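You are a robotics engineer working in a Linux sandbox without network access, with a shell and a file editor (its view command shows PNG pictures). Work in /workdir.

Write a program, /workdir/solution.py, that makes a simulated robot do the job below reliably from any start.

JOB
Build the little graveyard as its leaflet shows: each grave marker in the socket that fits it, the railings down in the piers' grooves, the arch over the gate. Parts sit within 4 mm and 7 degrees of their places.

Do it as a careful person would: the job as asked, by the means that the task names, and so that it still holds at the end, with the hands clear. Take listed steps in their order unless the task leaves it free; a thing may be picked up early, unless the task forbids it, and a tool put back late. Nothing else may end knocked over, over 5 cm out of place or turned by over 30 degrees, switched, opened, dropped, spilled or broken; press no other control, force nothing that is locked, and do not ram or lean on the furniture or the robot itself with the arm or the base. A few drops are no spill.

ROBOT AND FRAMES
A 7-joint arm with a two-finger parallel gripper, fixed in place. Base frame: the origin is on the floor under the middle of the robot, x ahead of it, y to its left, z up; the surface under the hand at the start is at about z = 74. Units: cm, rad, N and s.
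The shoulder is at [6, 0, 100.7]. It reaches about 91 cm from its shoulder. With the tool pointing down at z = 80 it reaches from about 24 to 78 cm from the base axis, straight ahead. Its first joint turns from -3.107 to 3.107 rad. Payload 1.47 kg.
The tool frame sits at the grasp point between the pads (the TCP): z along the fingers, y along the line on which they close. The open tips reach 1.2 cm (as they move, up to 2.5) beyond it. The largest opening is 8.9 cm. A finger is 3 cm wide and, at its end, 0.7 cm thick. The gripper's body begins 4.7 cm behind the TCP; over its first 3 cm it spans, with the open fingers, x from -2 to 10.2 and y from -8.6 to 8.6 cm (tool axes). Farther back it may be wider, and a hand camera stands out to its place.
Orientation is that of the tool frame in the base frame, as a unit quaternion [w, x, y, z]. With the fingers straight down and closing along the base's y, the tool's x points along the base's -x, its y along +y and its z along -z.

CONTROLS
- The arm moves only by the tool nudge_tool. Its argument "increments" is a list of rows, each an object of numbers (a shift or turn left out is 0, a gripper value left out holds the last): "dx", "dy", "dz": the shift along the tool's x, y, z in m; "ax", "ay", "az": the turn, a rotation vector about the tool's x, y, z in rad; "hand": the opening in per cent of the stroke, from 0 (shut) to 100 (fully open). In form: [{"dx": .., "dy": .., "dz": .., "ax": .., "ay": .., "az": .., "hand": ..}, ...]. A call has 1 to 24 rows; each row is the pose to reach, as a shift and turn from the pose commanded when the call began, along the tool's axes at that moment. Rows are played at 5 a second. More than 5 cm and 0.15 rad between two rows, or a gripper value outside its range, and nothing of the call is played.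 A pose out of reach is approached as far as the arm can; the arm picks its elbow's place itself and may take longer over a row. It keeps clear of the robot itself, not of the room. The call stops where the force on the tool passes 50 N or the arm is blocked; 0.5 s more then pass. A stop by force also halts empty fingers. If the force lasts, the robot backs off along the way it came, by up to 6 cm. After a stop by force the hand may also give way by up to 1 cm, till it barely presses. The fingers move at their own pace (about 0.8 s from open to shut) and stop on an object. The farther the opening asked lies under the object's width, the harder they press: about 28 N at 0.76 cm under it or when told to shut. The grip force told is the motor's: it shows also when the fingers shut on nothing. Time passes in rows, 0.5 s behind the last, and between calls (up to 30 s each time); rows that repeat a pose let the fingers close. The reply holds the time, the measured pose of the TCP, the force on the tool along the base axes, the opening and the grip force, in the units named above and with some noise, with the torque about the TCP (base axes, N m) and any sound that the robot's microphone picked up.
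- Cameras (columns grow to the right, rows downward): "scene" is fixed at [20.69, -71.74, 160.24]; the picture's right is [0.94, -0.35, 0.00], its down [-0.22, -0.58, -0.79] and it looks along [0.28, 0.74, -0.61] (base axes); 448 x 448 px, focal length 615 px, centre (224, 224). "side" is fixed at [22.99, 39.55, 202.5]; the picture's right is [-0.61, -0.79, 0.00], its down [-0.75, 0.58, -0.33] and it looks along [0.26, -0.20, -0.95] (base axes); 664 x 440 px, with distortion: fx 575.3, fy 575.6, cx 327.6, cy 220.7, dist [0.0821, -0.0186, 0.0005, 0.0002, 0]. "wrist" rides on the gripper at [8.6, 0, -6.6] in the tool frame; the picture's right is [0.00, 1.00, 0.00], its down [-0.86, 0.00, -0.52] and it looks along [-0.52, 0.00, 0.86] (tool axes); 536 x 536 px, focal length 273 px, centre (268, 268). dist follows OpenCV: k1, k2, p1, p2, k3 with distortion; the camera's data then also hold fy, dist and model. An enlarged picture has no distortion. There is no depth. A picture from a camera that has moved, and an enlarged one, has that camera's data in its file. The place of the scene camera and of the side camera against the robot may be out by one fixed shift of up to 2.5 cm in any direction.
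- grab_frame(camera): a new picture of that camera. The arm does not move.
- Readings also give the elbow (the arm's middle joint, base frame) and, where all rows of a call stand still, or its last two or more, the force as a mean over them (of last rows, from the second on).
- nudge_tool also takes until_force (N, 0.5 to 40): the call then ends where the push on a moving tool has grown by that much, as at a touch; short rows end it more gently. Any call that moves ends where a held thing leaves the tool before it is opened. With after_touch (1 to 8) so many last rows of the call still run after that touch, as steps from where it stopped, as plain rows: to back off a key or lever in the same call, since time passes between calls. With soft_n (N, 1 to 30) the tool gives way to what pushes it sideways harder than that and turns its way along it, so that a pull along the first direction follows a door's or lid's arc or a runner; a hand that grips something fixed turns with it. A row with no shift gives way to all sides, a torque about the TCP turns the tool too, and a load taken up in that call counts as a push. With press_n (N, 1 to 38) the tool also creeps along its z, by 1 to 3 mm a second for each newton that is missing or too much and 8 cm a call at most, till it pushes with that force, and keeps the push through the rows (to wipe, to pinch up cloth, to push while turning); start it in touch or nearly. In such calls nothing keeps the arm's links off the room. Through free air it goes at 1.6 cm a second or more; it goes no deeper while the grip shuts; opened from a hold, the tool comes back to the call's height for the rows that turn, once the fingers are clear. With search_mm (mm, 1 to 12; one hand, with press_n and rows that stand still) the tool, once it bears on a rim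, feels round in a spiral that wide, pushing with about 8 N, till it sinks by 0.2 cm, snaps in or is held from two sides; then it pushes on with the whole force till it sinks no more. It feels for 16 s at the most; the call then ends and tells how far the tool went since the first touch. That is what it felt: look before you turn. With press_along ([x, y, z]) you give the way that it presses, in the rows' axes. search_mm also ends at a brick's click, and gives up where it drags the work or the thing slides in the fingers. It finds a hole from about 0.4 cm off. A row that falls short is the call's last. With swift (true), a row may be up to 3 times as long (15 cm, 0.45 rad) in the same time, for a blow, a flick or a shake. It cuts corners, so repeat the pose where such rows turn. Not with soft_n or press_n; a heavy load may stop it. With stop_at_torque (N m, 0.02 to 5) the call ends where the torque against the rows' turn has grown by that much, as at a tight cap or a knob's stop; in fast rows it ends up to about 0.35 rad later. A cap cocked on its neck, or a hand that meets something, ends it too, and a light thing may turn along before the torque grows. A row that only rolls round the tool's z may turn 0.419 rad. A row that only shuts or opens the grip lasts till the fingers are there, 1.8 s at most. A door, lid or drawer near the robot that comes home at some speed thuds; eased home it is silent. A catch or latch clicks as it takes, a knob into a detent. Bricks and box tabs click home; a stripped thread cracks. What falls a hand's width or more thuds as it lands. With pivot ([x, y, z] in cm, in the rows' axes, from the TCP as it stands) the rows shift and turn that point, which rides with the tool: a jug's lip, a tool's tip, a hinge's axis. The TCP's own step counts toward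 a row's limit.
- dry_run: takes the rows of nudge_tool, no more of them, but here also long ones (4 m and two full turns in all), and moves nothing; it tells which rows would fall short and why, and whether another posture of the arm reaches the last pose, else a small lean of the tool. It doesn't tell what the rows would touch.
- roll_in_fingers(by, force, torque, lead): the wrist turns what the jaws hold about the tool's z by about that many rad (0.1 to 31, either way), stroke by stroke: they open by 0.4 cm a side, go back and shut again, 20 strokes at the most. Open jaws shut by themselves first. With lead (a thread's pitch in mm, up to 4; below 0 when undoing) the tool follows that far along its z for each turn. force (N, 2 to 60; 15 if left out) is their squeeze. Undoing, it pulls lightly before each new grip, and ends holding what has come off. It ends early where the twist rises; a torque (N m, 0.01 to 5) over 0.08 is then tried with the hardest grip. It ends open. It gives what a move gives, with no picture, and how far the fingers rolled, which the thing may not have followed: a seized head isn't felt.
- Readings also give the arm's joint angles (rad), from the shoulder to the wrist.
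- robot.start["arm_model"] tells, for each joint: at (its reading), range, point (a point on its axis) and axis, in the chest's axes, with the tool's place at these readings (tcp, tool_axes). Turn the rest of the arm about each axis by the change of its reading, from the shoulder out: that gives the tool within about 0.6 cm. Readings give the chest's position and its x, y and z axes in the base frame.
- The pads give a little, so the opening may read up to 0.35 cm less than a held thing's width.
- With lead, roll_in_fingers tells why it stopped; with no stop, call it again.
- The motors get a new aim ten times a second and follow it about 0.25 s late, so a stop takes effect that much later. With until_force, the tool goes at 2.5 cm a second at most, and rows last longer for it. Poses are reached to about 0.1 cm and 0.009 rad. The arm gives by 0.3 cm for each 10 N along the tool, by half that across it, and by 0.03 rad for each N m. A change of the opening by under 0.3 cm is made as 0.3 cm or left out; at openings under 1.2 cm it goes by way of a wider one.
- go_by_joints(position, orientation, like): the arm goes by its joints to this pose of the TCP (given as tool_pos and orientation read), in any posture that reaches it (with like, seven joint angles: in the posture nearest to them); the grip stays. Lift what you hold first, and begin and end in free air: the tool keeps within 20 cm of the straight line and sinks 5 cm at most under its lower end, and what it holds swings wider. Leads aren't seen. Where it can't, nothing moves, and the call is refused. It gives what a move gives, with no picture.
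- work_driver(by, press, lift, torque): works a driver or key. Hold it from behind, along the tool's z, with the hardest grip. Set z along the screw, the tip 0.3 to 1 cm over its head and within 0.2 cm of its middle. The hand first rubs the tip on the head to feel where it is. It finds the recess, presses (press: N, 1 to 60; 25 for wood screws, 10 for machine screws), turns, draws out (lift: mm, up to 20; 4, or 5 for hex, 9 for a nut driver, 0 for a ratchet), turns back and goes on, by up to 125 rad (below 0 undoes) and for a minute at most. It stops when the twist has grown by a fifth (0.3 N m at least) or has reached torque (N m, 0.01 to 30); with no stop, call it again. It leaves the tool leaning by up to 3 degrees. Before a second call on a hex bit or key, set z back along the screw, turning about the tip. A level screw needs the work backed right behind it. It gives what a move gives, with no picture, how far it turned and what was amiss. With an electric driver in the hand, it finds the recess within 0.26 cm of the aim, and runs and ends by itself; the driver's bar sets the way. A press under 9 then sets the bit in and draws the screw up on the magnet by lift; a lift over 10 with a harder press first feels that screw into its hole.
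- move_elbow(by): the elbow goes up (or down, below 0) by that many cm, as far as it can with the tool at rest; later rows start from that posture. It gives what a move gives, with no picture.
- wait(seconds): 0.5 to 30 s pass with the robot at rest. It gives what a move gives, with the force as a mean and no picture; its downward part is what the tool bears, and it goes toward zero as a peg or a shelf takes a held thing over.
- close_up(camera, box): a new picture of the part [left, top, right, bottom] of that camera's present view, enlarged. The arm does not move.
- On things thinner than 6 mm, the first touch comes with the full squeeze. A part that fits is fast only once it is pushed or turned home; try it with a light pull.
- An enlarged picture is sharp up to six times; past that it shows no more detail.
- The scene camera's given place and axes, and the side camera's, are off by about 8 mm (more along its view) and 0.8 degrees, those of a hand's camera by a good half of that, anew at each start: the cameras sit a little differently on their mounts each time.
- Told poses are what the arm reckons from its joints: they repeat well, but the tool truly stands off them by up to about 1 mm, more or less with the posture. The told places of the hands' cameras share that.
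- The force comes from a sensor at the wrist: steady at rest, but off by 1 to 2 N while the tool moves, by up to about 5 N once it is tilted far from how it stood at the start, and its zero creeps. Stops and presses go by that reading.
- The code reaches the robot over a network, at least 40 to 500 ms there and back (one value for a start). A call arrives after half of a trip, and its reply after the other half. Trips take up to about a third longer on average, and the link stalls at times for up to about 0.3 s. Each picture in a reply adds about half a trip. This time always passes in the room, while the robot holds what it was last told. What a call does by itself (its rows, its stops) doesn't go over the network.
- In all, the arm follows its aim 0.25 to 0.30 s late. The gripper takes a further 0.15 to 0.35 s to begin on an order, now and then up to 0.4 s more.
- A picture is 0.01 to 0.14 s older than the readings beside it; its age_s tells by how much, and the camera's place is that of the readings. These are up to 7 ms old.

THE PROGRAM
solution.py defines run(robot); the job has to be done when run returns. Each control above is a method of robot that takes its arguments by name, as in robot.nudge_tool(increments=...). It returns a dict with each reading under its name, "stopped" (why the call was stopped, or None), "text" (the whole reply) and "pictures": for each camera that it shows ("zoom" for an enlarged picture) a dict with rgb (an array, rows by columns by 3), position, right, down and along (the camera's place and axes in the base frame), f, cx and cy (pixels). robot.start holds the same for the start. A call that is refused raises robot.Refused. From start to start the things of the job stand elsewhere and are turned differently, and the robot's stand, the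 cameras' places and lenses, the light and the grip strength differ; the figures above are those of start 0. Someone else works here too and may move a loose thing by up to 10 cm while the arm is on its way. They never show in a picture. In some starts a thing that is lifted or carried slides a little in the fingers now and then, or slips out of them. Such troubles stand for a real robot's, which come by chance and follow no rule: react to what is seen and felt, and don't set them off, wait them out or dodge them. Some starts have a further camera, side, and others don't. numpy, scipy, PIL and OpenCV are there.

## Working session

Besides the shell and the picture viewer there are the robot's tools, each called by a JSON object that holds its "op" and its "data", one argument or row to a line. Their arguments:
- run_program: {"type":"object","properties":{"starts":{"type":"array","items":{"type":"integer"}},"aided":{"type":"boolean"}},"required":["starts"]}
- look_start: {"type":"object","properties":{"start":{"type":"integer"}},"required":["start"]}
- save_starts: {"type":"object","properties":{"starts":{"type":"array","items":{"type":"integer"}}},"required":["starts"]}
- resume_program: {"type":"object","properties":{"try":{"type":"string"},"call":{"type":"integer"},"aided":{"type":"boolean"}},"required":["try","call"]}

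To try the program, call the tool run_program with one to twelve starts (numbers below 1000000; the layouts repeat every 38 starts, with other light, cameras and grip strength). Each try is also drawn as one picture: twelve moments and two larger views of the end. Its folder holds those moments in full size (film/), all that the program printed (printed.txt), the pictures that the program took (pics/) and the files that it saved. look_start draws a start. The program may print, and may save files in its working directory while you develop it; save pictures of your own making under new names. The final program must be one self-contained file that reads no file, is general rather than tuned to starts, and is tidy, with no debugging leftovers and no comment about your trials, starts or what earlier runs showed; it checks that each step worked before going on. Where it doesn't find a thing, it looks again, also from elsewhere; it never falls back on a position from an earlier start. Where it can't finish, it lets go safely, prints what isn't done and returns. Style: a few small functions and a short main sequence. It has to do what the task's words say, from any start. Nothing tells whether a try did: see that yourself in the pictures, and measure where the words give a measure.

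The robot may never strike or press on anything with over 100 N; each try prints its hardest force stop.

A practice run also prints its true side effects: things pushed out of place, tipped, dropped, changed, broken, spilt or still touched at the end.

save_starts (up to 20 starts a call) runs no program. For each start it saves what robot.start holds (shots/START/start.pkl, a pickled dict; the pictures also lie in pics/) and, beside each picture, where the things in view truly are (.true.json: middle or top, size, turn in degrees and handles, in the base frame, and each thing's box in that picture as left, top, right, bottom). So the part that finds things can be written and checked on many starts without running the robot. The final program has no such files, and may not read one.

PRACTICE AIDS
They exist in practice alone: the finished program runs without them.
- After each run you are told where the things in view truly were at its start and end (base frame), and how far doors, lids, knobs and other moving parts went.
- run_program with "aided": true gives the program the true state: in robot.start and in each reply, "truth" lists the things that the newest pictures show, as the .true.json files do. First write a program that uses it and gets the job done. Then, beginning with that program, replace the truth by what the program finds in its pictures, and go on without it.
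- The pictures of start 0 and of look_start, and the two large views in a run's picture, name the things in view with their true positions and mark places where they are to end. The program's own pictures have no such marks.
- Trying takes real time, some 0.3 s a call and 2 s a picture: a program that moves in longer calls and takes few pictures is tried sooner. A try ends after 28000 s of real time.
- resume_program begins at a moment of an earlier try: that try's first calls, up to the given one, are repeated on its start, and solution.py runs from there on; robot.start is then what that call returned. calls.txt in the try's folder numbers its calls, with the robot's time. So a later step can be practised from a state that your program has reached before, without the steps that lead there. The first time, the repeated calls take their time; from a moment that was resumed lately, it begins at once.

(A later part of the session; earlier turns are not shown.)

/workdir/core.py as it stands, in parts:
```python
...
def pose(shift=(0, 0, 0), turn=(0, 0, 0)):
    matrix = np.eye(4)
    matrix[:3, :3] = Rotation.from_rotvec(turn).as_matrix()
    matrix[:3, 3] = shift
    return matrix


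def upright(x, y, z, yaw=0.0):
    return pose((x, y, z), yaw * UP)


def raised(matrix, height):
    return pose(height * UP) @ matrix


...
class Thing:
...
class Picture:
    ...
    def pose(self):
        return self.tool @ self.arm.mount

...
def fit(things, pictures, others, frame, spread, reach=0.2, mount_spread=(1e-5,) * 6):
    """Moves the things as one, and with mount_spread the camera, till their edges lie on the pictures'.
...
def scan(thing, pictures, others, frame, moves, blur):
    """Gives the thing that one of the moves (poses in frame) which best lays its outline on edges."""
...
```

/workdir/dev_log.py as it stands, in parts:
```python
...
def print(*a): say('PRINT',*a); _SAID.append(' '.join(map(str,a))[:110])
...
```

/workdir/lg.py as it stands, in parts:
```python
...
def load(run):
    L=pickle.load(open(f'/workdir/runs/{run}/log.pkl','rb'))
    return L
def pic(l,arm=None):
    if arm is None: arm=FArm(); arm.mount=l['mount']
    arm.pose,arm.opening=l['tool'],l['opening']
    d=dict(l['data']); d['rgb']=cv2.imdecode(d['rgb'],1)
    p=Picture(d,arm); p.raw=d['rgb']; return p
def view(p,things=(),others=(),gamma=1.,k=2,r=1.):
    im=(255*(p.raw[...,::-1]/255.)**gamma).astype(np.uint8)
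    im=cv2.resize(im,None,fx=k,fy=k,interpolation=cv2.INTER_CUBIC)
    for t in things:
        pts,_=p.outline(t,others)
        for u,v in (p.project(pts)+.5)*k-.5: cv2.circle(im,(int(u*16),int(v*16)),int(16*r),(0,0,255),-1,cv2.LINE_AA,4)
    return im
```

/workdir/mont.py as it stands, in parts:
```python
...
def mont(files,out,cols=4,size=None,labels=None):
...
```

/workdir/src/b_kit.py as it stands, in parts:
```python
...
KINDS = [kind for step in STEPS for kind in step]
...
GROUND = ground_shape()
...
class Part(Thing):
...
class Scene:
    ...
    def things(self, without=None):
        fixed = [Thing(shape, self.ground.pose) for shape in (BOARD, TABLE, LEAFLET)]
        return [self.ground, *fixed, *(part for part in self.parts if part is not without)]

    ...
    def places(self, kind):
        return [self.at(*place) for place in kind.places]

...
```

```bash
cd /workdir && cat src/f_plan.py src/g_find.py
```

```text
# ---------------------------------------------------------------- planning

TILTS = np.radians([0, -12, 12, -25, 25, -45, 45, -60, 60])
LEANS = np.radians([0, -10, 10, -20, 20])
PAD_SPOTS = [(0.0, 1.0), (-0.9, 0.55), (0.9, 0.55)]
CARRY_HEIGHT = 11.0


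@dataclass
class Plan:
    hold: np.ndarray    # the tool's pose in the frame of the held part
    width: float
    lean: float         # by so much the closing fingers tip the part
    goal: np.ndarray

    @property
    def opening(self):
        return min(STROKE, self.width + 1.4 + 5 * abs(self.lean))

    def pick_pose(self, part):
        pads = pose((tip_reach(self.width) - 1) * UP)
        return part.pose @ self.hold @ pads @ pose(turn=(self.lean, 0, 0)) @ inv(pads)


def grasps(kind):
    """Yields each way to hold a part: the tool's pose in its frame, the width, and a cost."""
    for rank, (direction, width, point) in enumerate(kind.grips):
        for flip, tilt, (aside, depth) in product((0, np.pi), TILTS, PAD_SPOTS):
            frame = pose(point, (direction - ACROSS + flip) * UP) @ pose(turn=(0, tilt, 0)) @ DOWN
            cost = 0.2 * rank * (kind is not OBELISK) + 2 * abs(tilt) + 0.6 * abs(aside)
            yield frame @ pose((aside, 0, depth - tip_reach(width))), width, cost


def way_out(scene, tool, held=None):
    """Poses from tool up to the carrying height: along the fingers, or straight up with a held part."""
    lowest = tool[2, 3] - 2.5 if held is None else held.corners[:, 2].min()
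    rise = max(3.0, scene.ground.pose[2, 3] + CARRY_HEIGHT - lowest)
    direction = UP if held else -tool[:3, 2] / max(-tool[2, 2], 0.7)
    return [within_reach(pose(height * direction) @ tool) for height in np.linspace(0, rise, int(rise / 1.5) + 2)]


def clearance(movers, obstacles):
    return min(mover.gap(obstacle) for mover in movers for obstacle in obstacles)


def room(scene, part, place, tool, plan):
    """The least clearance on the ways to and from tool, with the part standing at place and with it held."""
    others, held = scene.things(part), Thing(part.shape, tool @ inv(plan.hold))
    loose = [other for other in scene.parts if other is not part and not scene.built(other)]
    least = 1.0
    for empty, loaded in zip_longest(way_out(scene, tool), way_out(scene, tool, held)):
        if empty is not None:
            least = min(least, clearance([hand_at(empty, plan.opening)], [Thing(part.shape, place), *others]))
        if loaded is not None:
            least = min(least, clearance([hand_at(loaded, plan.width)], others),
                        clearance([Thing(part.shape, loaded @ inv(plan.hold))], [others[3], *loose]) + 0.3)
        if least < 0.2:
            break
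    return least


def strain(tool):
    """A cost for nearing the limits of the arm."""
    lean, roll = lean_and_roll(tool)
    if spare_reach(tool) < 0.8 or abs(roll) > 2.75 or norm(lean) > 0.95:
        return np.inf
    return 0.2 * max(0, 2.5 - spare_reach(tool)) + max(0, abs(roll) - 2.0) + max(0, norm(lean) - 0.5)


def plans(scene, part, goals):
    """Yields the ways to bring the part to one of the goals, the best first."""
    turns = [upright(0, 0, 0, 2 * np.pi * k / part.kind.symmetry) for k in range(part.kind.symmetry)]
    leans = LEANS[:1] if scene.holds(part) else LEANS
    queue = []
    for (hold, width, cost), lean in product(grasps(part.kind), leans):
        cost += 4 * abs(lean) + strain(Plan(hold, width, lean, None).pick_pose(part))
        for goal, turn in product(goals if cost < np.inf else [], turns):
            queue.append((cost + strain(goal @ turn @ hold), len(queue), False, Plan(hold, width, lean, goal @ turn)))
    queue = sorted(entry for entry in queue if entry[0] < np.inf)
    while queue:
        cost, number, checked, plan = heapq.heappop(queue)
        if checked:
            yield plan
            continue
        least = room(scene, part, part.pose, plan.pick_pose(part), plan)
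        if least > 0.2:
            least = min(least, room(scene, part, plan.goal, plan.goal @ plan.hold, replace(plan, lean=0)))
        if least > 0.2:
            heapq.heappush(queue, (cost + 4 * max(0, 0.65 - least), number, True, plan))


# ---------------------------------------------------------------- finding the ground and the parts

GROUND_HEIGHT = 74 - TABLE_TOP
CORNER, CELL, CELLS = np.array([-42, -28, TABLE_TOP + 0.2]), 0.4, (210, 128, 26)
CALIBRATION = [(32, -1.6, (0, 0, 0)), (32, 0, (0, 0, 0)), (32, 1.6, (0, 0, 0)),
               (24, 1.6, (0.3, -0.2, 0)), (24, 0, (0, -0.3, 0)), (24, -1.6, (0.3, 0, 0))]


def grass_patch(picture):
    """The largest patch of grass colour: its pose as the ground's, its two sides and its tints."""
    red, blue, _ = np.moveaxis(picture.tints, -1, 0)
    mask = ((red < 0.02) & (blue < -0.25) & (red - blue > 0.1)).astype(np.uint8)
    mask = cv2.morphologyEx(mask, cv2.MORPH_OPEN, np.ones((5, 5)))
    patches = cv2.findContours(mask, cv2.RETR_EXTERNAL, cv2.CHAIN_APPROX_SIMPLE)[0]
    if not patches:
        raise Trouble("no grass shows")
    rays, eye = picture.rays(max(patches, key=cv2.contourArea)[:, 0]), picture.pose[:3, 3]
    points = eye + rays * (GROUND_HEIGHT - eye[2]) / np.minimum(rays[:, 2:], -0.2)
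    middle, sides, angle = cv2.minAreaRect(points[:, :2].astype(np.float32))
    yaw = np.radians(angle + 90 * (sides[0] < sides[1]))
    return upright(*middle, GROUND_HEIGHT, yaw), sorted(sides), np.median(picture.tints[mask > 0], axis=0)


def spot_ground(arm, direction):
    """Looks for the ground in that direction from the robot; returns the scene."""
    target = np.array([56 * np.cos(direction), 56 * np.sin(direction), GROUND_HEIGHT])
    for distance in (44, 36):
        arm.unwind(viewpoint(target, distance, 0), STROKE)
        picture = arm.look()
        place, sides, grass = grass_patch(picture)
        target = place[:3, 3]
    if not np.allclose(sides, (16, 26), rtol=0.2):
        raise Trouble("the ground does not show")
    ways = [Thing(GROUND, place @ upright(0, 0, 0, yaw)) for yaw in (0, np.pi)]
    moves = grid(x=(1, 0.1), y=(1, 0.1), z=(2, 0.5), c=(0.03, 0.015))
    return Scene(max(ways, key=lambda way: scan(way, [picture], [], place, moves, 0.1)), grass)


def calibrate(arm, ground):
    """Measures the ground from all sides, and with it where the camera sits on the hand."""
    pictures, rows, seen = [], [], []
    for view in CALIBRATION:
        arm.move(viewpoint(ground.pose[:3, 3], *view))
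        picture, copy = arm.look(ground.corners), replace(ground)
        scan(copy, [picture], [], ground.pose, grid(x=(2.8, 0.2), y=(2.8, 0.2), z=(1.2, 0.4)), 0.15)
        fit([copy], [picture], [], ground.pose, (1, 1, 1, 0.01, 0.01, 0.03), 0.4)
        pictures.append(picture)
        rows.append(np.c_[np.eye(3), -picture.pose[:3, :3]])
        seen.append(copy.pose[:3, 3] - ground.pose[:3, 3])
    shifts = np.linalg.lstsq(np.vstack(rows), np.concatenate(seen), rcond=None)[0]
    ground.pose, arm.mount = pose(shifts[:3]) @ ground.pose, arm.mount @ pose(shifts[3:])
    for reach in (0.8, 0.2):
        share = fit([ground], pictures, [], ground.pose, (1, 1, 1, 1e-4, 1e-4, 0.05), reach, (0.5,) * 3 + (0.01,) * 3)
    if share < 0.65:
        raise Trouble("the ground could not be measured")


def coloured(scene, kind, pictures, points, others):
    """For each point, the share of the pictures that show it in the kind's colour."""
    low, high = np.transpose(kind.colour) + scene.grass
    votes, views = np.zeros(len(points)), np.full(len(points), 0.5)
    for picture in pictures:
        shown = picture.shows(points, others)
        u, v = picture.project(points[shown]).round().astype(int).T
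        votes[shown] += ((picture.tints[v, u] > low) & (picture.tints[v, u] < high)).all(1)
        views += shown
    return votes / views


def colour_field(scene, kind, pictures):
    """For each cell of the space over the table, how much it stands out in the kind's colour."""
    points = apply(scene.ground.pose, CORNER + CELL * np.indices(CELLS).reshape(3, -1).T)
    field = coloured(scene, kind, pictures, points, None)
    likely = field > 0.3
    field[likely] = coloured(scene, kind, pictures, points[likely], scene.things())
    field = field.reshape(CELLS)
    return np.maximum(0, field - ndimage.uniform_filter(field, (25, 25, 1)))


def resting_poses(kind, slopes):
    """Yields the poses in which a part rests at the origin, standing or lying, on those slopes."""
    for side, slope in product((-UP, *kind.sides), slopes):
        lie = pose(turn=slope) @ pose(turn=Rotation.align_vectors([-UP], [side])[0].as_rotvec())
        lie = pose((*-apply(lie, kind.shape.centre)[:2], -apply(lie, kind.shape.corners)[:, 2].min())) @ lie
        for yaw in np.arange(0, 2 * np.pi / (kind.symmetry if side[2] == -1 else 1) - 0.01, np.pi / 12):
            yield upright(0, 0, 0, yaw) @ lie


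def guesses(scene, kind, field, slopes):
    """Poses in which a part fills cells of its colour and leaves those round it empty, the best first."""
    spots = CORNER[:2] + CELL * np.argwhere(ndimage.maximum_filter(field.max(2), 3) > 0.45)
    spots, found, kept = np.c_[spots, floor_at(*spots.T)], [], []
    for lie in resting_poses(kind, slopes):
        index = (spots[:, None, None] + apply(lie, kind.shape.probes) - CORNER) / CELL
        inside, outside = ndimage.map_coordinates(field, index.T, order=0).mean(0)
        found += [(outside[i] - inside[i], scene.at(*spots[i]) @ lie) for i in np.argsort(outside - inside)[:30]]
    for flaw, place in sorted(found, key=lambda entry: entry[0]):
        apart = np.array([abs(apply(place - other, kind.shape.corners)).max() for other in kept])
        if flaw < -0.15 and len(kept) < 20 and (apart > 1.5).all():
            kept.append(place)
    return kept


def measure(scene, part, pictures, moves, spread):
    """Fits a part to the pictures; tells from 0 to 1 how well its outline and its colour show."""
    others = scene.things(part)
    scan(part, pictures, others, pose(part.centre), moves, 0.1)
    share = fit([part], pictures, others, pose(part.centre), spread, 0.2)
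    inside, outside = [coloured(scene, part.kind, pictures, points, others).mean()
                       for points in apply(part.pose, part.shape.probes)]
    return share * min(1.0, (inside - outside) / 0.35)


def admit(scene, kind, places, pictures, moves, spread):
    """Adds to the scene the lacking parts of a kind that show near those places."""
    for place in places:
        part = Part(kind.shape, place, kind)
        if not scene.lacks(kind):
            break
        if all(norm(part.centre - other.centre) > 1 for other in scene.parts):
            if measure(scene, part, pictures, moves, spread) > 0.52:
                scene.parts.append(part)


def recognise(scene, pictures):
    """Finds the parts: first where they belong or last were, then anywhere by their colour."""
    before, scene.parts = scene.parts, []
    for kind in KINDS:
        places = scene.places(kind) + scene.holders(kind)
        places += [part.pose for part in before if part.kind is kind]
        admit(scene, kind, places, pictures, grid(z=(1.8, 0.1)), (0.1, 0.1, 0.1, 0.02, 0.02, 0.03))
    for kind in filter(scene.lacks, KINDS):
        field = colour_field(scene, kind, pictures)
        admit(scene, kind, guesses(scene, kind, field, [(0, 0, 0)]), pictures,
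              grid(x=(0.8, 0.2), y=(0.8, 0.2), c=(0.3, 0.06)), (0.3, 0.3, 0.1, 0.02, 0.02, 0.1))


def survey(arm, scene):
    """Looks over the table from several sides, and from more while a part is lacking."""
    pictures = []
    for y, rolls in ((3, (-1.5, 0, 1.5)), (-14, (-0.8, 0.8)), (14, (-2.2, 2.2))):
        for number, x in enumerate((-21, 0, 21)):
            for roll in rolls[::1 - number % 2 * 2]:
                arm.move(viewpoint(scene.at(x, y, BOARD_TOP)[:3, 3], 35, roll), opening=STROKE)
                pictures.append(arm.look())
        recognise(scene, pictures)
        if not any(map(scene.lacks, KINDS)):
            break


def find_ground(arm):
    for direction in (0, 0.5, -0.5, 1.1, -1.1, 0):
        try:
            scene = spot_ground(arm, direction)
            calibrate(arm, scene.ground)
            return scene
        except Trouble as trouble:
            print(trouble)
    raise Trouble("the graveyard's ground was not found")
```

```bash
cd /workdir && cat src/h_work.py dev_log.py lg.py
```

```text
# ---------------------------------------------------------------- the work

PECKS = (0, 0, 0.08, -0.08, 0.16, -0.16, 0.25, -0.25)


def confirm(arm, scene, part, slack):
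    """Measures a resting part in a new picture; it may be off by slack."""
    pictures, others = [arm.look(part.corners, 1 + slack)], scene.things()
    moves = grid(x=(slack, slack / 8), y=(slack, slack / 8), c=(slack / 4, slack / 16))
    scan(part, pictures, others, pose(part.centre), moves, slack / 10)
    if fit([part], pictures, others, pose(part.centre), (0.3, 0.3, 0.02, 0.004, 0.004, 0.05), 0.1) < 0.5:
        raise Trouble(f"the {part.kind.name} is not where it was")


def pick(arm, scene, part, plan):
    arm.move(way_out(scene, arm.pose)[-1], way_out(scene, plan.pick_pose(part))[-1], opening=plan.opening)
    confirm(arm, scene, part, 0.4)
    way = way_out(scene, plan.pick_pose(part))
    arm.move(way[-1])
    if arm.feel(*way[::-1], step=0.5):
        raise Trouble(f"the fingers met something at the {part.kind.name}")
    confirm(arm, scene, part, 0.2)
    arm.move(plan.pick_pose(part))
    arm.grip(0)
    if abs(arm.opening + 0.1 - plan.width) > 0.3:
        raise Trouble(f"the {part.kind.name} was not gripped")
    part.pose = arm.pose @ inv(plan.hold)
    arm.move(*way_out(scene, arm.aimed, part))


def sight(arm, scene, part, plan, slack):
    """Measures how the part sits in the fingers, where it may have slid by slack; returns the picture."""
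    part.pose = arm.pose @ inv(plan.hold)
    picture = arm.look(part.corners, 1.5)
    pads, others = picture.tool @ pose((tip_reach(plan.width) - 1) * UP), scene.things(part)
    kept, slid = replace(part), replace(part)
    scan(slid, [picture], others, pads, grid(x=(slack, 0.05), z=(slack, 0.05), b=(slack / 4, 0.015)), 0.03)
    shares = [fit([guess], [picture], others, pads, (0.05, 0.04, 0.05, 0.006, 0.01, 0.01), 0.1) for guess in (kept, slid)]
    if max(shares) < 0.45:
        raise Trouble(f"the {part.kind.name} does not show in the fingers")
    part.pose = (slid if shares[1] > shares[0] + 0.05 else kept).pose
    plan.hold = inv(part.pose) @ picture.tool
    return picture


def aim(scene, part, plan, picture):
    """The part's goal as it shows in the picture, free of the arm's own error."""
    site = [Thing(thing.shape, thing.pose) for thing in (scene.ground, *filter(scene.built, scene.parts))]
    fit(site, [picture], [part, *site], plan.goal, (0.1, 0.1, 0.01, 1e-4, 1e-4, 5e-4), 0.15)
    return site[0].pose @ inv(scene.ground.pose) @ plan.goal


def lower(arm, plan, goal, height, force, step):
    """Lowers the held part till it is that high over goal or is stopped; returns how high it then is."""
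    arm.feel(raised(goal, height) @ plan.hold, force=force, step=step)
    if arm.opening < plan.width - 0.35:
        raise Trouble("the part left the fingers")
    return (arm.pose @ inv(plan.hold) - goal)[2, 3]


def enter(arm, scene, part, plan, entry, goal):
    """Leads the part into the guide that it meets at that height; returns its goal as last seen."""
    force = 12 if plan.width > 0.8 else 6
    for peck in PECKS:
        lower(arm, plan, goal, entry + 0.4, 5, 0.5)
        if entry == part.kind.entries[0] or part.kind is RAILING:
            goal = aim(scene, part, plan, sight(arm, scene, part, plan, 0.3))
        shifted = pose(peck * unit(arm.pose[:3, 0] * (1, 1, 0))) @ goal
        lower(arm, plan, shifted, entry + 0.3, 5, 0.1)
        if lower(arm, plan, shifted, entry - 0.9, force, 0.1) < entry - 0.5:
            return shifted
    raise Trouble(f"the {part.kind.name} does not go in")


def put(arm, scene, part, plan):
    arm.move(way_out(scene, plan.goal @ plan.hold, Thing(part.shape, plan.goal))[-1])
    sight(arm, scene, part, plan, 0.8)
    goal = plan.goal
    for entry in part.kind.entries:
        goal = enter(arm, scene, part, plan, entry, goal)
    if part.kind.entries[-1] > 2:
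        lower(arm, plan, goal, 0.5, 10, 0.3)
    if lower(arm, plan, goal, -0.7, 10, 0.1) > 0.3:
        raise Trouble(f"the {part.kind.name} does not go home")
    arm.grip(plan.width + 1.0)
    part.pose = plan.goal
    arm.move(*way_out(scene, arm.aimed))
    check_seat(arm, scene, part, plan.goal)


def check_seat(arm, scene, part, goal):
    pictures, others = [arm.look(part.corners, 2)], scene.things()
    scan(part, pictures, others, goal, grid(z=(1.8, 0.05)), 0.04)
    share = fit([part], pictures, others, goal, (0.05, 0.05, 0.05, 0.01, 0.01, 0.02), 0.1)
    if share < 0.45 or not part.sits_at(goal):
        raise Trouble(f"the {part.kind.name} does not sit in its place")
    part.pose = goal


def due(scene):
    """The kinds of the first step of the leaflet that is not done."""
    steps = ([kind for kind in step if scene.free(scene.places(kind))] for step in STEPS)
    return next(filter(None, steps), [])


def advance(arm, scene):
    """Builds in one of the parts that are due."""
    for part in [part for part in scene.parts if part.kind in due(scene) and not scene.built(part)]:
        for plan in plans(scene, part, scene.free(scene.places(part.kind))):
            pick(arm, scene, part, plan)
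            return put(arm, scene, part, plan)
    raise Trouble("no part that is due can be taken")


def let_go(arm, scene):
    arm.grip(min(STROKE, arm.opening + 1))
    arm.move(*way_out(scene, arm.pose))


def run(robot):
    arm = Arm(robot)
    scene = find_ground(arm)
    for _ in range(3):
        try:
            survey(arm, scene)
            if not due(scene):
                break
            while due(scene):
                advance(arm, scene)
        except Trouble as trouble:
            print(trouble)
            let_go(arm, scene)
    print("not done:", [kind.name for kind in due(scene)])


import os, pickle, time, inspect, builtins
np.set_printoptions(suppress=True,linewidth=200)
_N=[0]; _fit=fit; _LOG=[]; _TR=[None]; _OUT=open('log.txt','w'); _T0=time.time()
_NAMES={'grave cross':CROSS,'pointed obelisk':OBELISK,'round headstone':HEADSTONE,'tall gate pier':TALL_PIER,'short corner pier':SHORT_PIER,'fence railing':RAILING,'graveyard gate':GATE,'gate arch':ARCH}
def say(*a): builtins.print(*a,file=_OUT,flush=True)
_SAID=[]
def print(*a): say('PRINT',*a); _SAID.append(' '.join(map(str,a))[:110])
def _true(part):
    T=[t for t in (_TR[0] or []) if _NAMES.get(t['name']) is part.kind]
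    if not T: return ''
    t=min(T,key=lambda t:norm(np.array(t['centre'])-part.centre))
    return f"| true-est {(np.array(t['centre'])-part.centre).round(2)} tilt {t.get('tilt')} est {np.degrees(np.arccos(np.clip(part.pose[2,2],-1,1))):.1f} yaw {(t['yaw']-np.degrees(np.arctan2(part.pose[1,0],part.pose[0,0]))+30)%60-30:.0f}"
def fit(things,pictures,others,frame,spread,*a,**k):
    who=inspect.stack()[1].function
    if who.startswith('<'): who=inspect.stack()[2].function
    before=things[0].pose.copy()
    r=_fit(things,pictures,others,frame,spread,*a,**k)
    d=inv(frame)@things[0].pose@inv(before)@frame
    name=things[0].kind.name if isinstance(things[0],Part) else 'site'
    if who!='measure' or r>.4: say(f'   fit p{len(_LOG)-1} {who} {name} share {r:.2f} d {d[:3,3].round(2)} {np.degrees(turn_of(d)).round(1)} at {things[0].pose[:3,3].round(2)}',_true(things[0]) if name!='site' and who!='measure' else '')
    if who!='measure': _LOG[-1].setdefault('fits',[]).append((who,name,before,things[0].pose.copy(),r,[(o.kind.name,o.pose) for o in others if isinstance(o,Part)]))
    return r
_pinit=Picture.__init__
def _pi(self,data,arm):
    _pinit(self,data,arm)
    _LOG.append(dict(tool=arm.pose,opening=arm.opening,mount=arm.mount,who=[f.function for f in inspect.stack()[2:6]],t=arm.t,truth=_TR[0],data={k:(cv2.imencode('.png',v)[1] if k=='rgb' else v) for k,v in data.items()}))
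Picture.__init__=_pi
_nudge=Arm.nudge
def _nu(self,goals,step,opening=None,rest=0,**o):
    r=_nudge(self,goals,step,opening,rest,**o)
    e=(self.pose-goals[-1])[:3,3]
    say(f'  t{self.t:.0f} c{_N[0]} {inspect.stack()[2].function} op {opening} uf {o.get("until_force")} -> {self.pose[:3,3].round(2)} err {e.round(2)} rot {np.degrees(norm(turn_of(inv(self.pose)@goals[-1]))):.1f} F {self.force.round(1)} w {self.opening:.2f} q3 {self.joints[2]:.2f} q7 {self.joints[6]:.2f}','TOUCH' if r and 'as much as was asked' in r else r or '',self.snd)
    return r
Arm.nudge=_nu
_read=Arm.read
def _re(self,reply):
    self.t=reply.get('t',0); self.snd=reply.get('heard','')
    return _read(self,reply)
Arm.read=_re
_sight=sight
def sight(arm,scene,part,plan,slack):
    h=plan.hold.copy()
    try: return _sight(arm,scene,part,plan,slack)
    finally:
        d=inv(h)@plan.hold
        say('   slide',(-d[:3,3]).round(2),np.degrees(-turn_of(d)).round(1),_true(part))
        if norm(d[:3,3])>.15: _SAID.append(f'slide {part.kind.name} {(-d[:3,3]).round(1)} {np.degrees(-turn_of(d)).round()}')
_lower=lower
def lower(arm,plan,goal,height,force,step):
    h=_lower(arm,plan,goal,height,force,step); say(f'   lower to {height:.2f} got {h:.2f}')
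    if h>height+.4 and height>-.5: _SAID.append(f'rim{h:.1f}')
    return h
_pick=pick
def pick(arm,scene,part,plan):
    say('==',part.kind.name,part.pose[:3,3].round(1),'w',plan.width,'lean',round(plan.lean,2),'tilt',np.degrees(np.arccos(np.clip(-plan.hold[2,2],-1,1))).round(),'goal',plan.goal[:3,3].round(1),'call',_N[0])
    _SAID.append(part.kind.name[:3].upper())
    return _pick(arm,scene,part,plan)
_recognise=recognise
def recognise(scene,pictures):
    _LOG[-1]['scene']=(scene.ground.pose,scene.grass,len(pictures),[(p.kind.name,p.pose) for p in scene.parts])
    _recognise(scene,pictures)
    for p in scene.parts: say('  FOUND',p.kind.name,p.centre.round(2),'up',p.pose[2,:3].round(2),'built' if scene.built(p) else '',_true(p))
    _SAID.append(f'survey:{len(scene.parts)}/{sum(map(scene.built,scene.parts))}')
class _Robot:
    def __init__(s,r): s.r=r; s.start=r.start; s.Refused=r.Refused
    def __getattr__(s,n):
        def f(**k):
            _N[0]+=1
            r=getattr(s.r,n)(**k)
            if r.get('truth') and r.get('pictures'): _TR[0]=r['truth']
            return r
        return f
_run=run
def run(robot):
    try: _run(_Robot(robot))
    except Exception:
        import traceback; say(traceback.format_exc()); _SAID.append('CRASH '+traceback.format_exc()[-300:])
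    pickle.dump(_LOG,open('log.pkl','wb')); builtins.print('; '.join(_SAID),f'[{time.time()-_T0:.0f}s]')
import pickle,cv2,numpy as np
import core
from core import *
np.set_printoptions(suppress=True,linewidth=170)
class FArm:
    def __init__(s): s.mount=None
def load(run):
    L=pickle.load(open(f'/workdir/runs/{run}/log.pkl','rb'))
    return L
def pic(l,arm=None):
    if arm is None: arm=FArm(); arm.mount=l['mount']
    arm.pose,arm.opening=l['tool'],l['opening']
    d=dict(l['data']); d['rgb']=cv2.imdecode(d['rgb'],1)
    p=Picture(d,arm); p.raw=d['rgb']; return p
def view(p,things=(),others=(),gamma=1.,k=2,r=1.):
    im=(255*(p.raw[...,::-1]/255.)**gamma).astype(np.uint8)
    im=cv2.resize(im,None,fx=k,fy=k,interpolation=cv2.INTER_CUBIC)
    for t in things:
        pts,_=p.outline(t,others)
        for u,v in (p.project(pts)+.5)*k-.5: cv2.circle(im,(int(u*16),int(v*16)),int(16*r),(0,0,255),-1,cv2.LINE_AA,4)
    return im
```

```bash
cd /workdir && ls runs && cat t11.py st1.py mont.py && ls runs/013_start6 && tail -40 runs/013_start6/log.txt
```

```text
002_start1
004_start0
005_start0
006_start0
007_start0
008_start0
009_start0
010_start1
010_start2
010_start3
010_start4
010_start5
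010_start6
011_start12
011_start15
011_start19
011_start21
011_start24
011_start27
011_start3
011_start30
011_start7
011_start9
012_start1
012_start2
013_start10
013_start11
013_start12
013_start13
013_start14
013_start3
013_start4
013_start5
013_start6
013_start7
013_start8
013_start9
from lg import *
import time,sys
exec(open('dev_truth.py').read())
for s in map(int,sys.argv[1:]):
    L=load(f'011_start{s}'); arm=FArm(); gp,arm.mount=pickle.load(open(f'/tmp/cal{s}.pkl','rb'))
    P=[pic(l,arm) for l in L[7:]]
    T=true_scene(L[0]['truth'])
    sc=Scene(Thing(GROUND,gp),grass_patch(pic(L[2],arm))[2]); t0=time.time()
    print('--',s,sc.grass.round(2))
    for k in KINDS:
        out=[]
        for pl in [sc.at(x,y,BOARD_TOP+k.foot,a) for x,y,a in k.holders]+[sc.at(*p) for p in k.places]:
            p=Part(k.shape,pl,k); m=measure(sc,p,P,(.1,.1,.1,.01,.01,.03)); out+=[p.dbg.tolist()] if m>.1 else []
            if m>.5: sc.parts.append(p)
        print(k.name,out,end='; ') if out and s in (3,12) else 0
    print(round(time.time()-t0,1))
    for k in KINDS:
        if sc.lacks(k):
            t0=time.time(); F=colour_field(sc,k,P); t1=time.time(); G=guesses(sc,k,F,[(0,0,0)]); t2=time.time()
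            tp=[p for p in T.parts if p.kind is k][0]
            R=[(refine(sc,g,P),g) for g in G]
            print('  ',k.name,' '.join(f'{p.c:.2f}>{m:.2f}@{norm((p.centre-tp.centre)[:2]):.1f}' for m,p in R),end=' ')
            m,p=max(R,key=lambda e:e[0]); sc.parts.append(p)
            d=inv(tp.pose)@p.pose; print(p.dbg,'err',d[:3,3].round(2),np.degrees(turn_of(d)).round(),'t',round(t1-t0,1),round(t2-t1,1),round(time.time()-t2,1))
import sys,glob,re,numpy as np
np.set_printoptions(suppress=True,precision=2,linewidth=200)
R={}
for f in sorted(glob.glob(f'runs/{sys.argv[1]}*/log.txt')):
    kind=None; q3=0
    for l in open(f):
        if l.startswith('=='): kind=' '.join(l.split('[')[0].split()[1:])
        m=re.search(r'q3 (\S+) q7 (\S+)',l)
        if m: q3=max(q3,abs(float(m[1])))
        m=re.match(r'\s+slide \[(.*?)\] \[(.*?)\] \| true-est \[(.*?)\] tilt (\d+) est (\S+)',l)
        if m:
            s,a,e=[np.array(m[i].split(),float) for i in (1,2,3)]
            R.setdefault(kind,[]).append(e)
            if abs(e).max()>.2 or abs(s).max()>.2 or int(m[4])>1: print(f[5:16],kind,'slide',s,a,'err',e,'tilt',m[4],m[5])
    print(f[5:16],'max q3',q3)
for k,v in R.items(): v=np.array(v); print(k,len(v),np.median(v,0),1.48*np.median(abs(v-np.median(v,0)),0))
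import sys,cv2,numpy as np
def mont(files,out,cols=4,size=None,labels=None):
    ims=[cv2.imread(f) if isinstance(f,str) else f for f in files]
    if size: ims=[cv2.resize(i,(size,int(size*i.shape[0]/i.shape[1])),interpolation=cv2.INTER_AREA if size<i.shape[1] else cv2.INTER_CUBIC) for i in ims]
    h=max(i.shape[0] for i in ims);w=max(i.shape[1] for i in ims)
    rows=(len(ims)+cols-1)//cols
    M=np.zeros((rows*h,cols*w,3),np.uint8)
    for k,i in enumerate(ims):
        r,c=divmod(k,cols);M[r*h:r*h+i.shape[0],c*w:c*w+i.shape[1]]=i
        if labels: cv2.putText(M,str(labels[k]),(c*w+4,r*h+18),0,0.6,(0,255,255),2)
    cv2.imwrite(out,M)
if __name__=='__main__':
    out,cols,size=sys.argv[1:4]
    fs=sys.argv[4:]
    mont(fs,out,int(cols),int(size) or None,[f.split('/')[-1][:-4] for f in fs])
calls.txt
film
film.png
log.pkl
log.txt
pics
printed.txt
solution.py
  t525 c219 survey op 8.9 uf None -> [67.9  20.   98.36] err [-0.    0.06 -0.03] rot 0.1 F [-0.3  0.  -0.5] w 8.88 q3 0.02 q7 0.01  
  t530 c221 survey op 8.9 uf None -> [56.48 26.33 98.39] err [ 0.    0.01 -0.  ] rot 0.4 F [-0.1  0.3 -0.2] w 8.88 q3 0.30 q7 -1.26  
  t533 c223 survey op 8.9 uf None -> [60.24  5.52 98.39] err [ 0.01  0.02 -0.  ] rot 0.2 F [-0.3  0.4 -0.3] w 8.88 q3 0.13 q7 -1.30  
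  t537 c225 survey op 8.9 uf None -> [68.44 -4.72 98.43] err [0.04 0.   0.04] rot 0.0 F [-0.3 -0.1 -0.5] w 8.88 q3 -0.11 q7 -0.03  
  t542 c227 survey op 8.9 uf None -> [ 58.82 -13.55  98.39] err [ 0.03  0.05 -0.  ] rot 0.2 F [-0.2  0.2 -0.2] w 8.88 q3 -0.37 q7 1.25  
   fit p74 measure cross share 0.67 d [ 0.04 -0.03 -0.  ] [-0.2  0.4 -0.1] at [60.01  9.17 77.09] 
   fit p74 measure obelisk share 0.64 d [ 0.03 -0.06  0.06] [-0.   0.1 -0.7] at [59.99 16.94 77.15] 
   fit p74 measure headstone share 0.81 d [ 0.08 -0.03  0.03] [-0.5  0.3  0.1] at [60.01 24.76 77.12] 
   fit p74 measure tall pier share 0.75 d [ 0.07 -0.06  0.01] [-0.2  0.  -0.6] at [50.62 20.5  77.1 ] 
   fit p74 measure tall pier share 0.68 d [0.01 0.03 0.03] [-0.4 -0.2  0.1] at [50.6  13.38 77.12] 
   fit p74 measure short pier share 0.68 d [ 0.07 -0.03  0.02] [-0.2  0.2  0.1] at [50.59 28.13 77.11] 
   fit p74 measure short pier share 0.68 d [-0.04  0.04  0.01] [ 0.   0.5 -0.5] at [50.54  5.82 77.11] 
   fit p74 measure railing share 0.60 d [-0.06  0.13 -0.1 ] [-0.  -0.3 -0.6] at [50.54  9.7  77.09] 
   fit p74 measure railing share 0.56 d [-0.02  0.02 -0.07] [ 0.4  1.1 -0.5] at [69.16 26.57 74.92] 
   fit p74 measure gate share 0.66 d [-0.01  0.02  0.08] [ 0.   0.2 -0.1] at [69.25 15.55 76.08] 
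   fit p74 measure arch share 0.74 d [ 0.02  0.01 -0.03] [ 0.1 -0.2 -0. ] at [68.03 -1.87 74.88] 
  FOUND cross [60.03  9.17 79.59] up [ 0.   -0.01  1.  ] built | true-est [-0.03  0.03  0.01] tilt 0 est 0.4 yaw -0
  FOUND obelisk [60.   16.94 80.45] up [ 0. -0.  1.] built | true-est [ 0.    0.06 -0.05] tilt 0 est 0.1 yaw 1
  FOUND headstone [60.02 24.77 78.92] up [ 0.01 -0.    1.  ] built | true-est [-0.02  0.03 -0.02] tilt 0 est 0.6 yaw -0
  FOUND tall pier [50.62 20.52 80.95] up [ 0. -0.  1.] built | true-est [-0.02  0.08  0.05] tilt 0 est 0.2 yaw 0
  FOUND tall pier [50.58 13.4  80.97] up [0.01 0.   1.  ] built | true-est [ 0.02 -0.    0.03] tilt 0 est 0.4 yaw -0
  FOUND short pier [50.6  28.14 79.64] up [ 0. -0.  1.] built | true-est [-0.    0.06 -0.04] tilt 0 est 0.3 yaw -0
  FOUND short pier [50.56  5.82 79.64] up [-0.   -0.01  1.  ] built | true-est [ 0.04 -0.02 -0.04] tilt 0 est 0.5 yaw 0
  FOUND railing [50.53  9.7  79.75] up [0.   0.01 1.  ] built | true-est [ 0.07 -0.   -0.15] tilt 0 est 0.3 yaw 0
  FOUND railing [69.21 26.56 77.58] up [-0.01 -0.02  1.  ]  | true-est [ 0.09 -0.06 -0.18] tilt 0 est 1.2 yaw 0
  FOUND gate [69.26 15.55 78.73] up [ 0. -0.  1.]  | true-est [ 0.04 -0.05 -0.13] tilt 0 est 0.2 yaw -0
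  FOUND arch [68.02 -1.86 78.07] up [ 0. -0.  1.]  | true-est [-0.02 -0.04 -0.07] tilt 0 est 0.2 yaw -0
== railing [69.2 26.6 74.9] w 0.5 lean 0.0 tilt 0.0 goal [50.5 24.4 77.1] call 228
  t555 c230 pick op 1.9 uf None -> [69.37 26.49 90.55] err [-0.1   0.02 -0.04] rot 0.2 F [ 0.   0.2 -0.4] w 1.89 q3 0.20 q7 -1.11  
   fit p75 confirm railing share 0.85 d [ 0.01 -0.01 -0.  ] [ 0.1 -0.5  0.6] at [69.19 26.57 74.92] | true-est [ 0.08 -0.05 -0.17] tilt 0 est 0.8 yaw -0
  t557 c232 pick op None uf None -> [69.36 26.48 90.57] err [-0.01  0.03 -0.02] rot 0.3 F [-0.4  0.2 -0.6] w 1.89 q3 0.20 q7 -1.12  
  t562 c233 pick op None uf 6.0 -> [69.28 26.48 80.27] err [ 0.03 -0.05 -0.01] rot 0.2 F [-0.1  0.2 -0.5] w 1.89 q3 0.20 q7 -1.11  
   fit p76 confirm railing share 0.94 d [0.01 0.01 0.  ] [ 0.1 -0.3 -0.1] at [69.22 26.63 74.92] | true-est [ 0.07 -0.11 -0.18] tilt 0 est 0.6 yaw -0
  t564 c235 pick op None uf None -> [69.27 26.61 80.25] err [ 0.02  0.03 -0.04] rot 0.4 F [-0.2  0.1 -0.5] w 1.89 q3 0.20 q7 -1.11  
  t566 c236 pick op 0 uf None -> [69.28 26.62 80.29] err [0.02 0.03 0.01] rot 0.2 F [-0.1  0.5  0.5] w 0.40 q3 0.19 q7 -1.10  
  t569 c237 pick op None uf None -> [69.21 26.63 91.32] err [-0.05  0.04 -2.14] rot 0.2 F [-0.1  0.3 -0.3] w 0.00 q3 0.20 q7 -1.11 stopped in row 9: the held thing left the tool; the commanded pose is now the measured one 
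PRINT a move was stopped: stopped in row 9: the held thing left the tool; the commanded pose is now the measured one
  t571 c238 let_go op 1.0 uf None -> [69.22 26.62 91.36] err [ 0.01 -0.01  0.04] rot 0.0 F [-0.3  0.1 -0.3] w 1.01 q3 0.20 q7 -1.11  
  t573 c239 let_go op None uf None -> [69.24 26.6  94.34] err [ 0.   -0.   -0.02] rot 0.0 F [ 0.1  0.2 -0.7] w 1.01 q3 0.20 q7 -1.12  
PRINT not done: ['railing']
```

View /workdir/start0/pics/000_side.png

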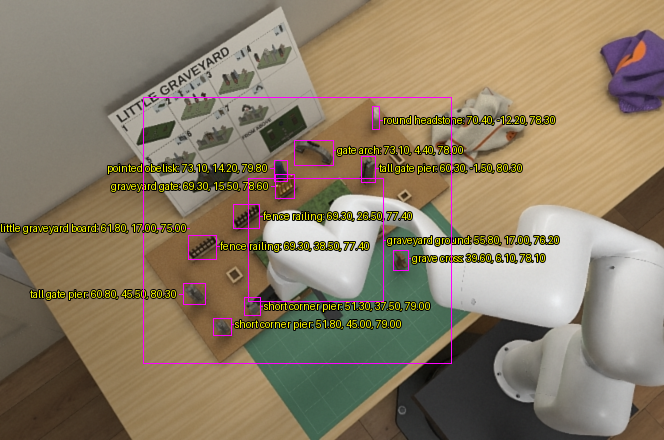

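```bash
cd /workdir && cat > t12.py <<'E'
from lg import *
import glob,sys,os
K={k.name:k for k in KINDS}
def up(lo,hi,step): return np.array([pose((0,0,z)) for z in np.arange(lo,hi,step)])
R={}
for f in sorted(glob.glob('runs/01[23]_*/log.pkl')):
    run=f.split('/')[1]; L=load(run)
    g=[l['scene'][0] for l in L if 'scene' in l][0]
    for i,l in enumerate(L):
        for who,name,before,after,r,others in l.get('fits',[]):
            if who!='check_seat': continue
            sc=Scene(Thing(GROUND,g),None); k=K[name]
            goal=min([pl@upright(0,0,0,2*np.pi*j/k.symmetry) for pl in sc.places(k) for j in range(k.symmetry)],key=lambda pl:norm(pl-before))
            sc.parts=[Part(K[n].shape,p,K[n]) for n,p in others if norm(p-after)>1e-6 and norm(p-before)>1e-6]
            P=[pic(l)]; out=[]
            for drop in (0,0.5,1.2):
                g0=raised(goal,-drop)
                a,b=Part(k.shape,g0,k),Part(k.shape,g0,k)
                scan(b,P,sc.things(),g0,up(0.4,1.8,.05),0.04)
                out.append([fit([x],P,sc.things(),g0,(0.05,0.05,0.03,0.01,0.01,0.02),0.1) for x in (a,b)])
            R.setdefault(name,[]).append(np.ravel(out))
            if out[0][0]<.5 or out[0][1]>out[0][0]-.05: print(run,i,name,np.round(out,2).ravel())
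for n,v in R.items():
    v=np.array(v); print(n,len(v),'seated',v[:,0].min().round(2),np.median(v[:,0]).round(2),'alt-seated max',(v[:,1]-v[:,0]).max().round(2),'| raised .5: alt-seated min',(v[:,3]-v[:,2]).min().round(2),np.median(v[:,3]-v[:,2]).round(2),'1.2:',(v[:,5]-v[:,4]).min().round(2),np.median(v[:,5]-v[:,4]).round(2))
E
python t12.py
```

```text
012_start2 68 gate [0.58 0.57 0.51 0.61 0.51 0.61]
013_start10 27 obelisk [0.89 0.89 0.61 0.9  0.47 0.9 ]
013_start14 66 short pier [0.33 0.21 0.18 0.34 0.15 0.34]
013_start3 72 railing [0.76 0.75 0.58 0.59 0.47 0.74]
013_start6 26 obelisk [0.91 0.89 0.66 0.91 0.63 0.91]
013_start6 65 railing [0.77 0.74 0.86 0.67 0.72 0.7 ]
cross 13 seated 0.9 0.94 alt-seated max -0.19 | raised .5: alt-seated min 0.04 0.24 1.2: 0.2 0.24
obelisk 13 seated 0.73 0.9 alt-seated max -0.0 | raised .5: alt-seated min 0.06 0.25 1.2: 0.28 0.44
headstone 13 seated 0.97 1.0 alt-seated max -0.12 | raised .5: alt-seated min -0.29 0.12 1.2: 0.06 0.32
tall pier 24 seated 0.87 0.92 alt-seated max -0.16 | raised .5: alt-seated min 0.21 0.27 1.2: 0.31 0.38
short pier 22 seated 0.33 0.92 alt-seated max -0.13 | raised .5: alt-seated min 0.16 0.29 1.2: 0.19 0.41
railing 19 seated 0.76 0.88 alt-seated max -0.01 | raised .5: alt-seated min -0.19 0.22 1.2: -0.02 0.28
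gate 8 seated 0.58 0.95 alt-seated max -0.02 | raised .5: alt-seated min 0.1 0.29 1.2: 0.1 0.35
arch 9 seated 0.86 0.89 alt-seated max -0.1 | raised .5: alt-seated min -0.24 0.22 1.2: 0.14 0.44
```

```bash
cd /workdir && cat > t13.py <<'E'
from lg import *
from mont import mont
import sys
K={k.name:k for k in KINDS}
ims=[]
for a in sys.argv[1:]:
    run,i=a.split(':'); L=load(run); l=L[int(i)]
    who,name,before,after,r,others=[f for f in l['fits'] if f[1]!='site'][-1]
    print(who,name,r)
    ims.append(view(pic(l),[Thing(K[name].shape,before)],k=1.5))
mont(ims,'v/a.png',len(ims),700)
E
python t13.py 013_start14:66 012_start2:68; grep -n -B25 -A3 "p66 check" runs/013_start14/log.txt | cut -c1-220
```

```text
check_seat short pier 0.33680652216338464
check_seat gate 0.5809799959739905
271-   fit p62 confirm short pier share 0.97 d [ 0.03 -0.01  0.02] [ 0.1 -0.2  0.3] at [51.71 25.08 76.43] | true-est [ 0.09 -0.09  0.04] tilt 0 est 0.1 yaw -1
272-  t468 c185 pick op None uf None -> [51.85 25.08 90.56] err [ 0.15 -0.01 -0.01] rot 0.4 F [-0.3  0.2  0.2] w 3.40 q3 0.03 q7 0.51  
273-  t472 c186 pick op None uf 6.0 -> [51.81 25.11 82.14] err [ 0.1   0.02 -0.09] rot 0.3 F [-0.2 -0.1  0. ] w 3.40 q3 0.03 q7 0.50  
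274-   fit p63 confirm short pier share 0.98 d [0.01 0.   0.  ] [ 0.  -0.  -0.1] at [51.72 25.11 76.43] | true-est [ 0.08 -0.11  0.04] tilt 0 est 0.1 yaw -0
275-  t474 c188 pick op None uf None -> [51.84 25.12 82.19] err [ 0.12  0.   -0.04] rot 0.3 F [-0.2  0.3  0.2] w 3.40 q3 0.03 q7 0.50  
276-  t477 c189 pick op 0 uf None -> [51.78 25.18 82.2 ] err [ 0.03  0.06 -0.02] rot 0.3 F [-0.3  0.1  0.3] w 2.00 q3 0.03 q7 0.52  
277-  t480 c190 pick op None uf None -> [51.77 25.14 95.44] err [ 0.02  0.02 -0.05] rot 0.3 F [-0.7  0.  -0.1] w 2.00 q3 0.04 q7 0.51  
278-  t484 c191 put op None uf None -> [50.5   8.26 95.43] err [ 0.02  0.   -0.04] rot 0.2 F [-0.5 -0.1 -0.2] w 2.00 q3 -0.14 q7 1.75  
279-   fit p64 sight short pier share 0.91 d [-0.06 -0.04 -0.07] [-0.7 -0.3  0. ] at [50.49  8.32 89.7 ] | true-est [-0.02 -0.02 -0.03] tilt 1 est 0.8 yaw -1
280-   fit p64 sight short pier share 0.92 d [ 0.02 -0.04 -0.04] [-0.7 -0.2  0. ] at [50.49  8.34 89.67] | true-est [-0.02 -0.04 -0.01] tilt 1 est 0.7 yaw -1
281-   slide [-0.05 -0.06 -0.07] [-0.7 -0.3  0. ] | true-est [-0.02 -0.02 -0.03] tilt 1 est 0.8 yaw -1
282-  t490 c193 lower op None uf 5 -> [50.4   8.27 84.74] err [-0.02  0.06 -0.06] rot 0.2 F [-0.6  0.2  0.3] w 2.00 q3 -0.13 q7 1.74  
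283-   lower to 2.00 got 1.94
284-   fit p65 sight short pier share 0.94 d [ 0.01 -0.   -0.01] [ 0.1 -0.   0. ] at [50.46  8.33 79.02] | true-est [ 0.04 -0.02  0.05] tilt 0 est 0.2 yaw -1
285-   fit p65 sight short pier share 0.94 d [ 0.03 -0.   -0.03] [ 0.1  0.1 -0. ] at [50.46  8.35 78.99] | true-est [ 0.04 -0.05  0.08] tilt 0 est 0.0 yaw -1
286-   slide [ 0.01  0.   -0.01] [ 0.1 -0.   0. ] | true-est [ 0.04 -0.02  0.05] tilt 0 est 0.2 yaw -1
287-   fit p65 aim site share 0.98 d [-0.03  0.11 -0.  ] [ 0. -0.  0.] at [55.88 -2.87 77.07] 
288-  t492 c195 lower op None uf 5 -> [50.58  8.23 84.67] err [ 0.05 -0.01 -0.02] rot 0.2 F [-0.6 -0.1 -0.3] w 2.00 q3 -0.13 q7 1.74  
289-   lower to 1.90 got 1.88
290-  t496 c196 lower op None uf 12 -> [50.56  8.25 83.45] err [ 0.03  0.01 -0.04] rot 0.2 F [-0.4  0.2 -0.1] w 2.00 q3 -0.13 q7 1.73  
291-   lower to 0.70 got 0.66
292-  t499 c197 lower op None uf 10 -> [50.59  8.24 82.83] err [ 0.06 -0.    0.74] rot 0.2 F [-0.5  0.1  1.1] w 2.00 q3 -0.13 q7 1.73 TOUCH 
293-   lower to -0.70 got 0.04
294-  t502 c198 put op 3.0 uf None -> [50.59  8.24 82.84] err [0.   0.   0.01] rot 0.0 F [-0.4  0.3  0.4] w 3.00 q3 -0.13 q7 1.73  
295-  t504 c199 put op None uf None -> [50.47  8.26 90.56] err [-0.03 -0.   -0.01] rot 0.0 F [-0.7  0.1  0.3] w 3.00 q3 -0.13 q7 1.75  
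296:   fit p66 check_seat short pier share 0.34 d [-0.02  0.02  0.01] [-0.3  0.2  0.5] at [50.5   8.28 77.18] | true-est [ 0.08 -0.07 -0.11] tilt 0 est 0.4 yaw -1
297-PRINT the short pier does not sit in its place
298-  t508 c201 let_go op 4.0 uf None -> [50.46  8.27 90.54] err [-0.03  0.01 -0.03] rot 0.0 F [-0.5  0.1  0.2] w 4.00 q3 -0.13 q7 1.75  
299-  t510 c202 let_go op None uf None -> [50.4   8.35 93.55] err [-0.03  0.07  0.01] rot 0.0 F [-0.7  0.1  0.2] w 4.00 q3 -0.12 q7 1.76  
```

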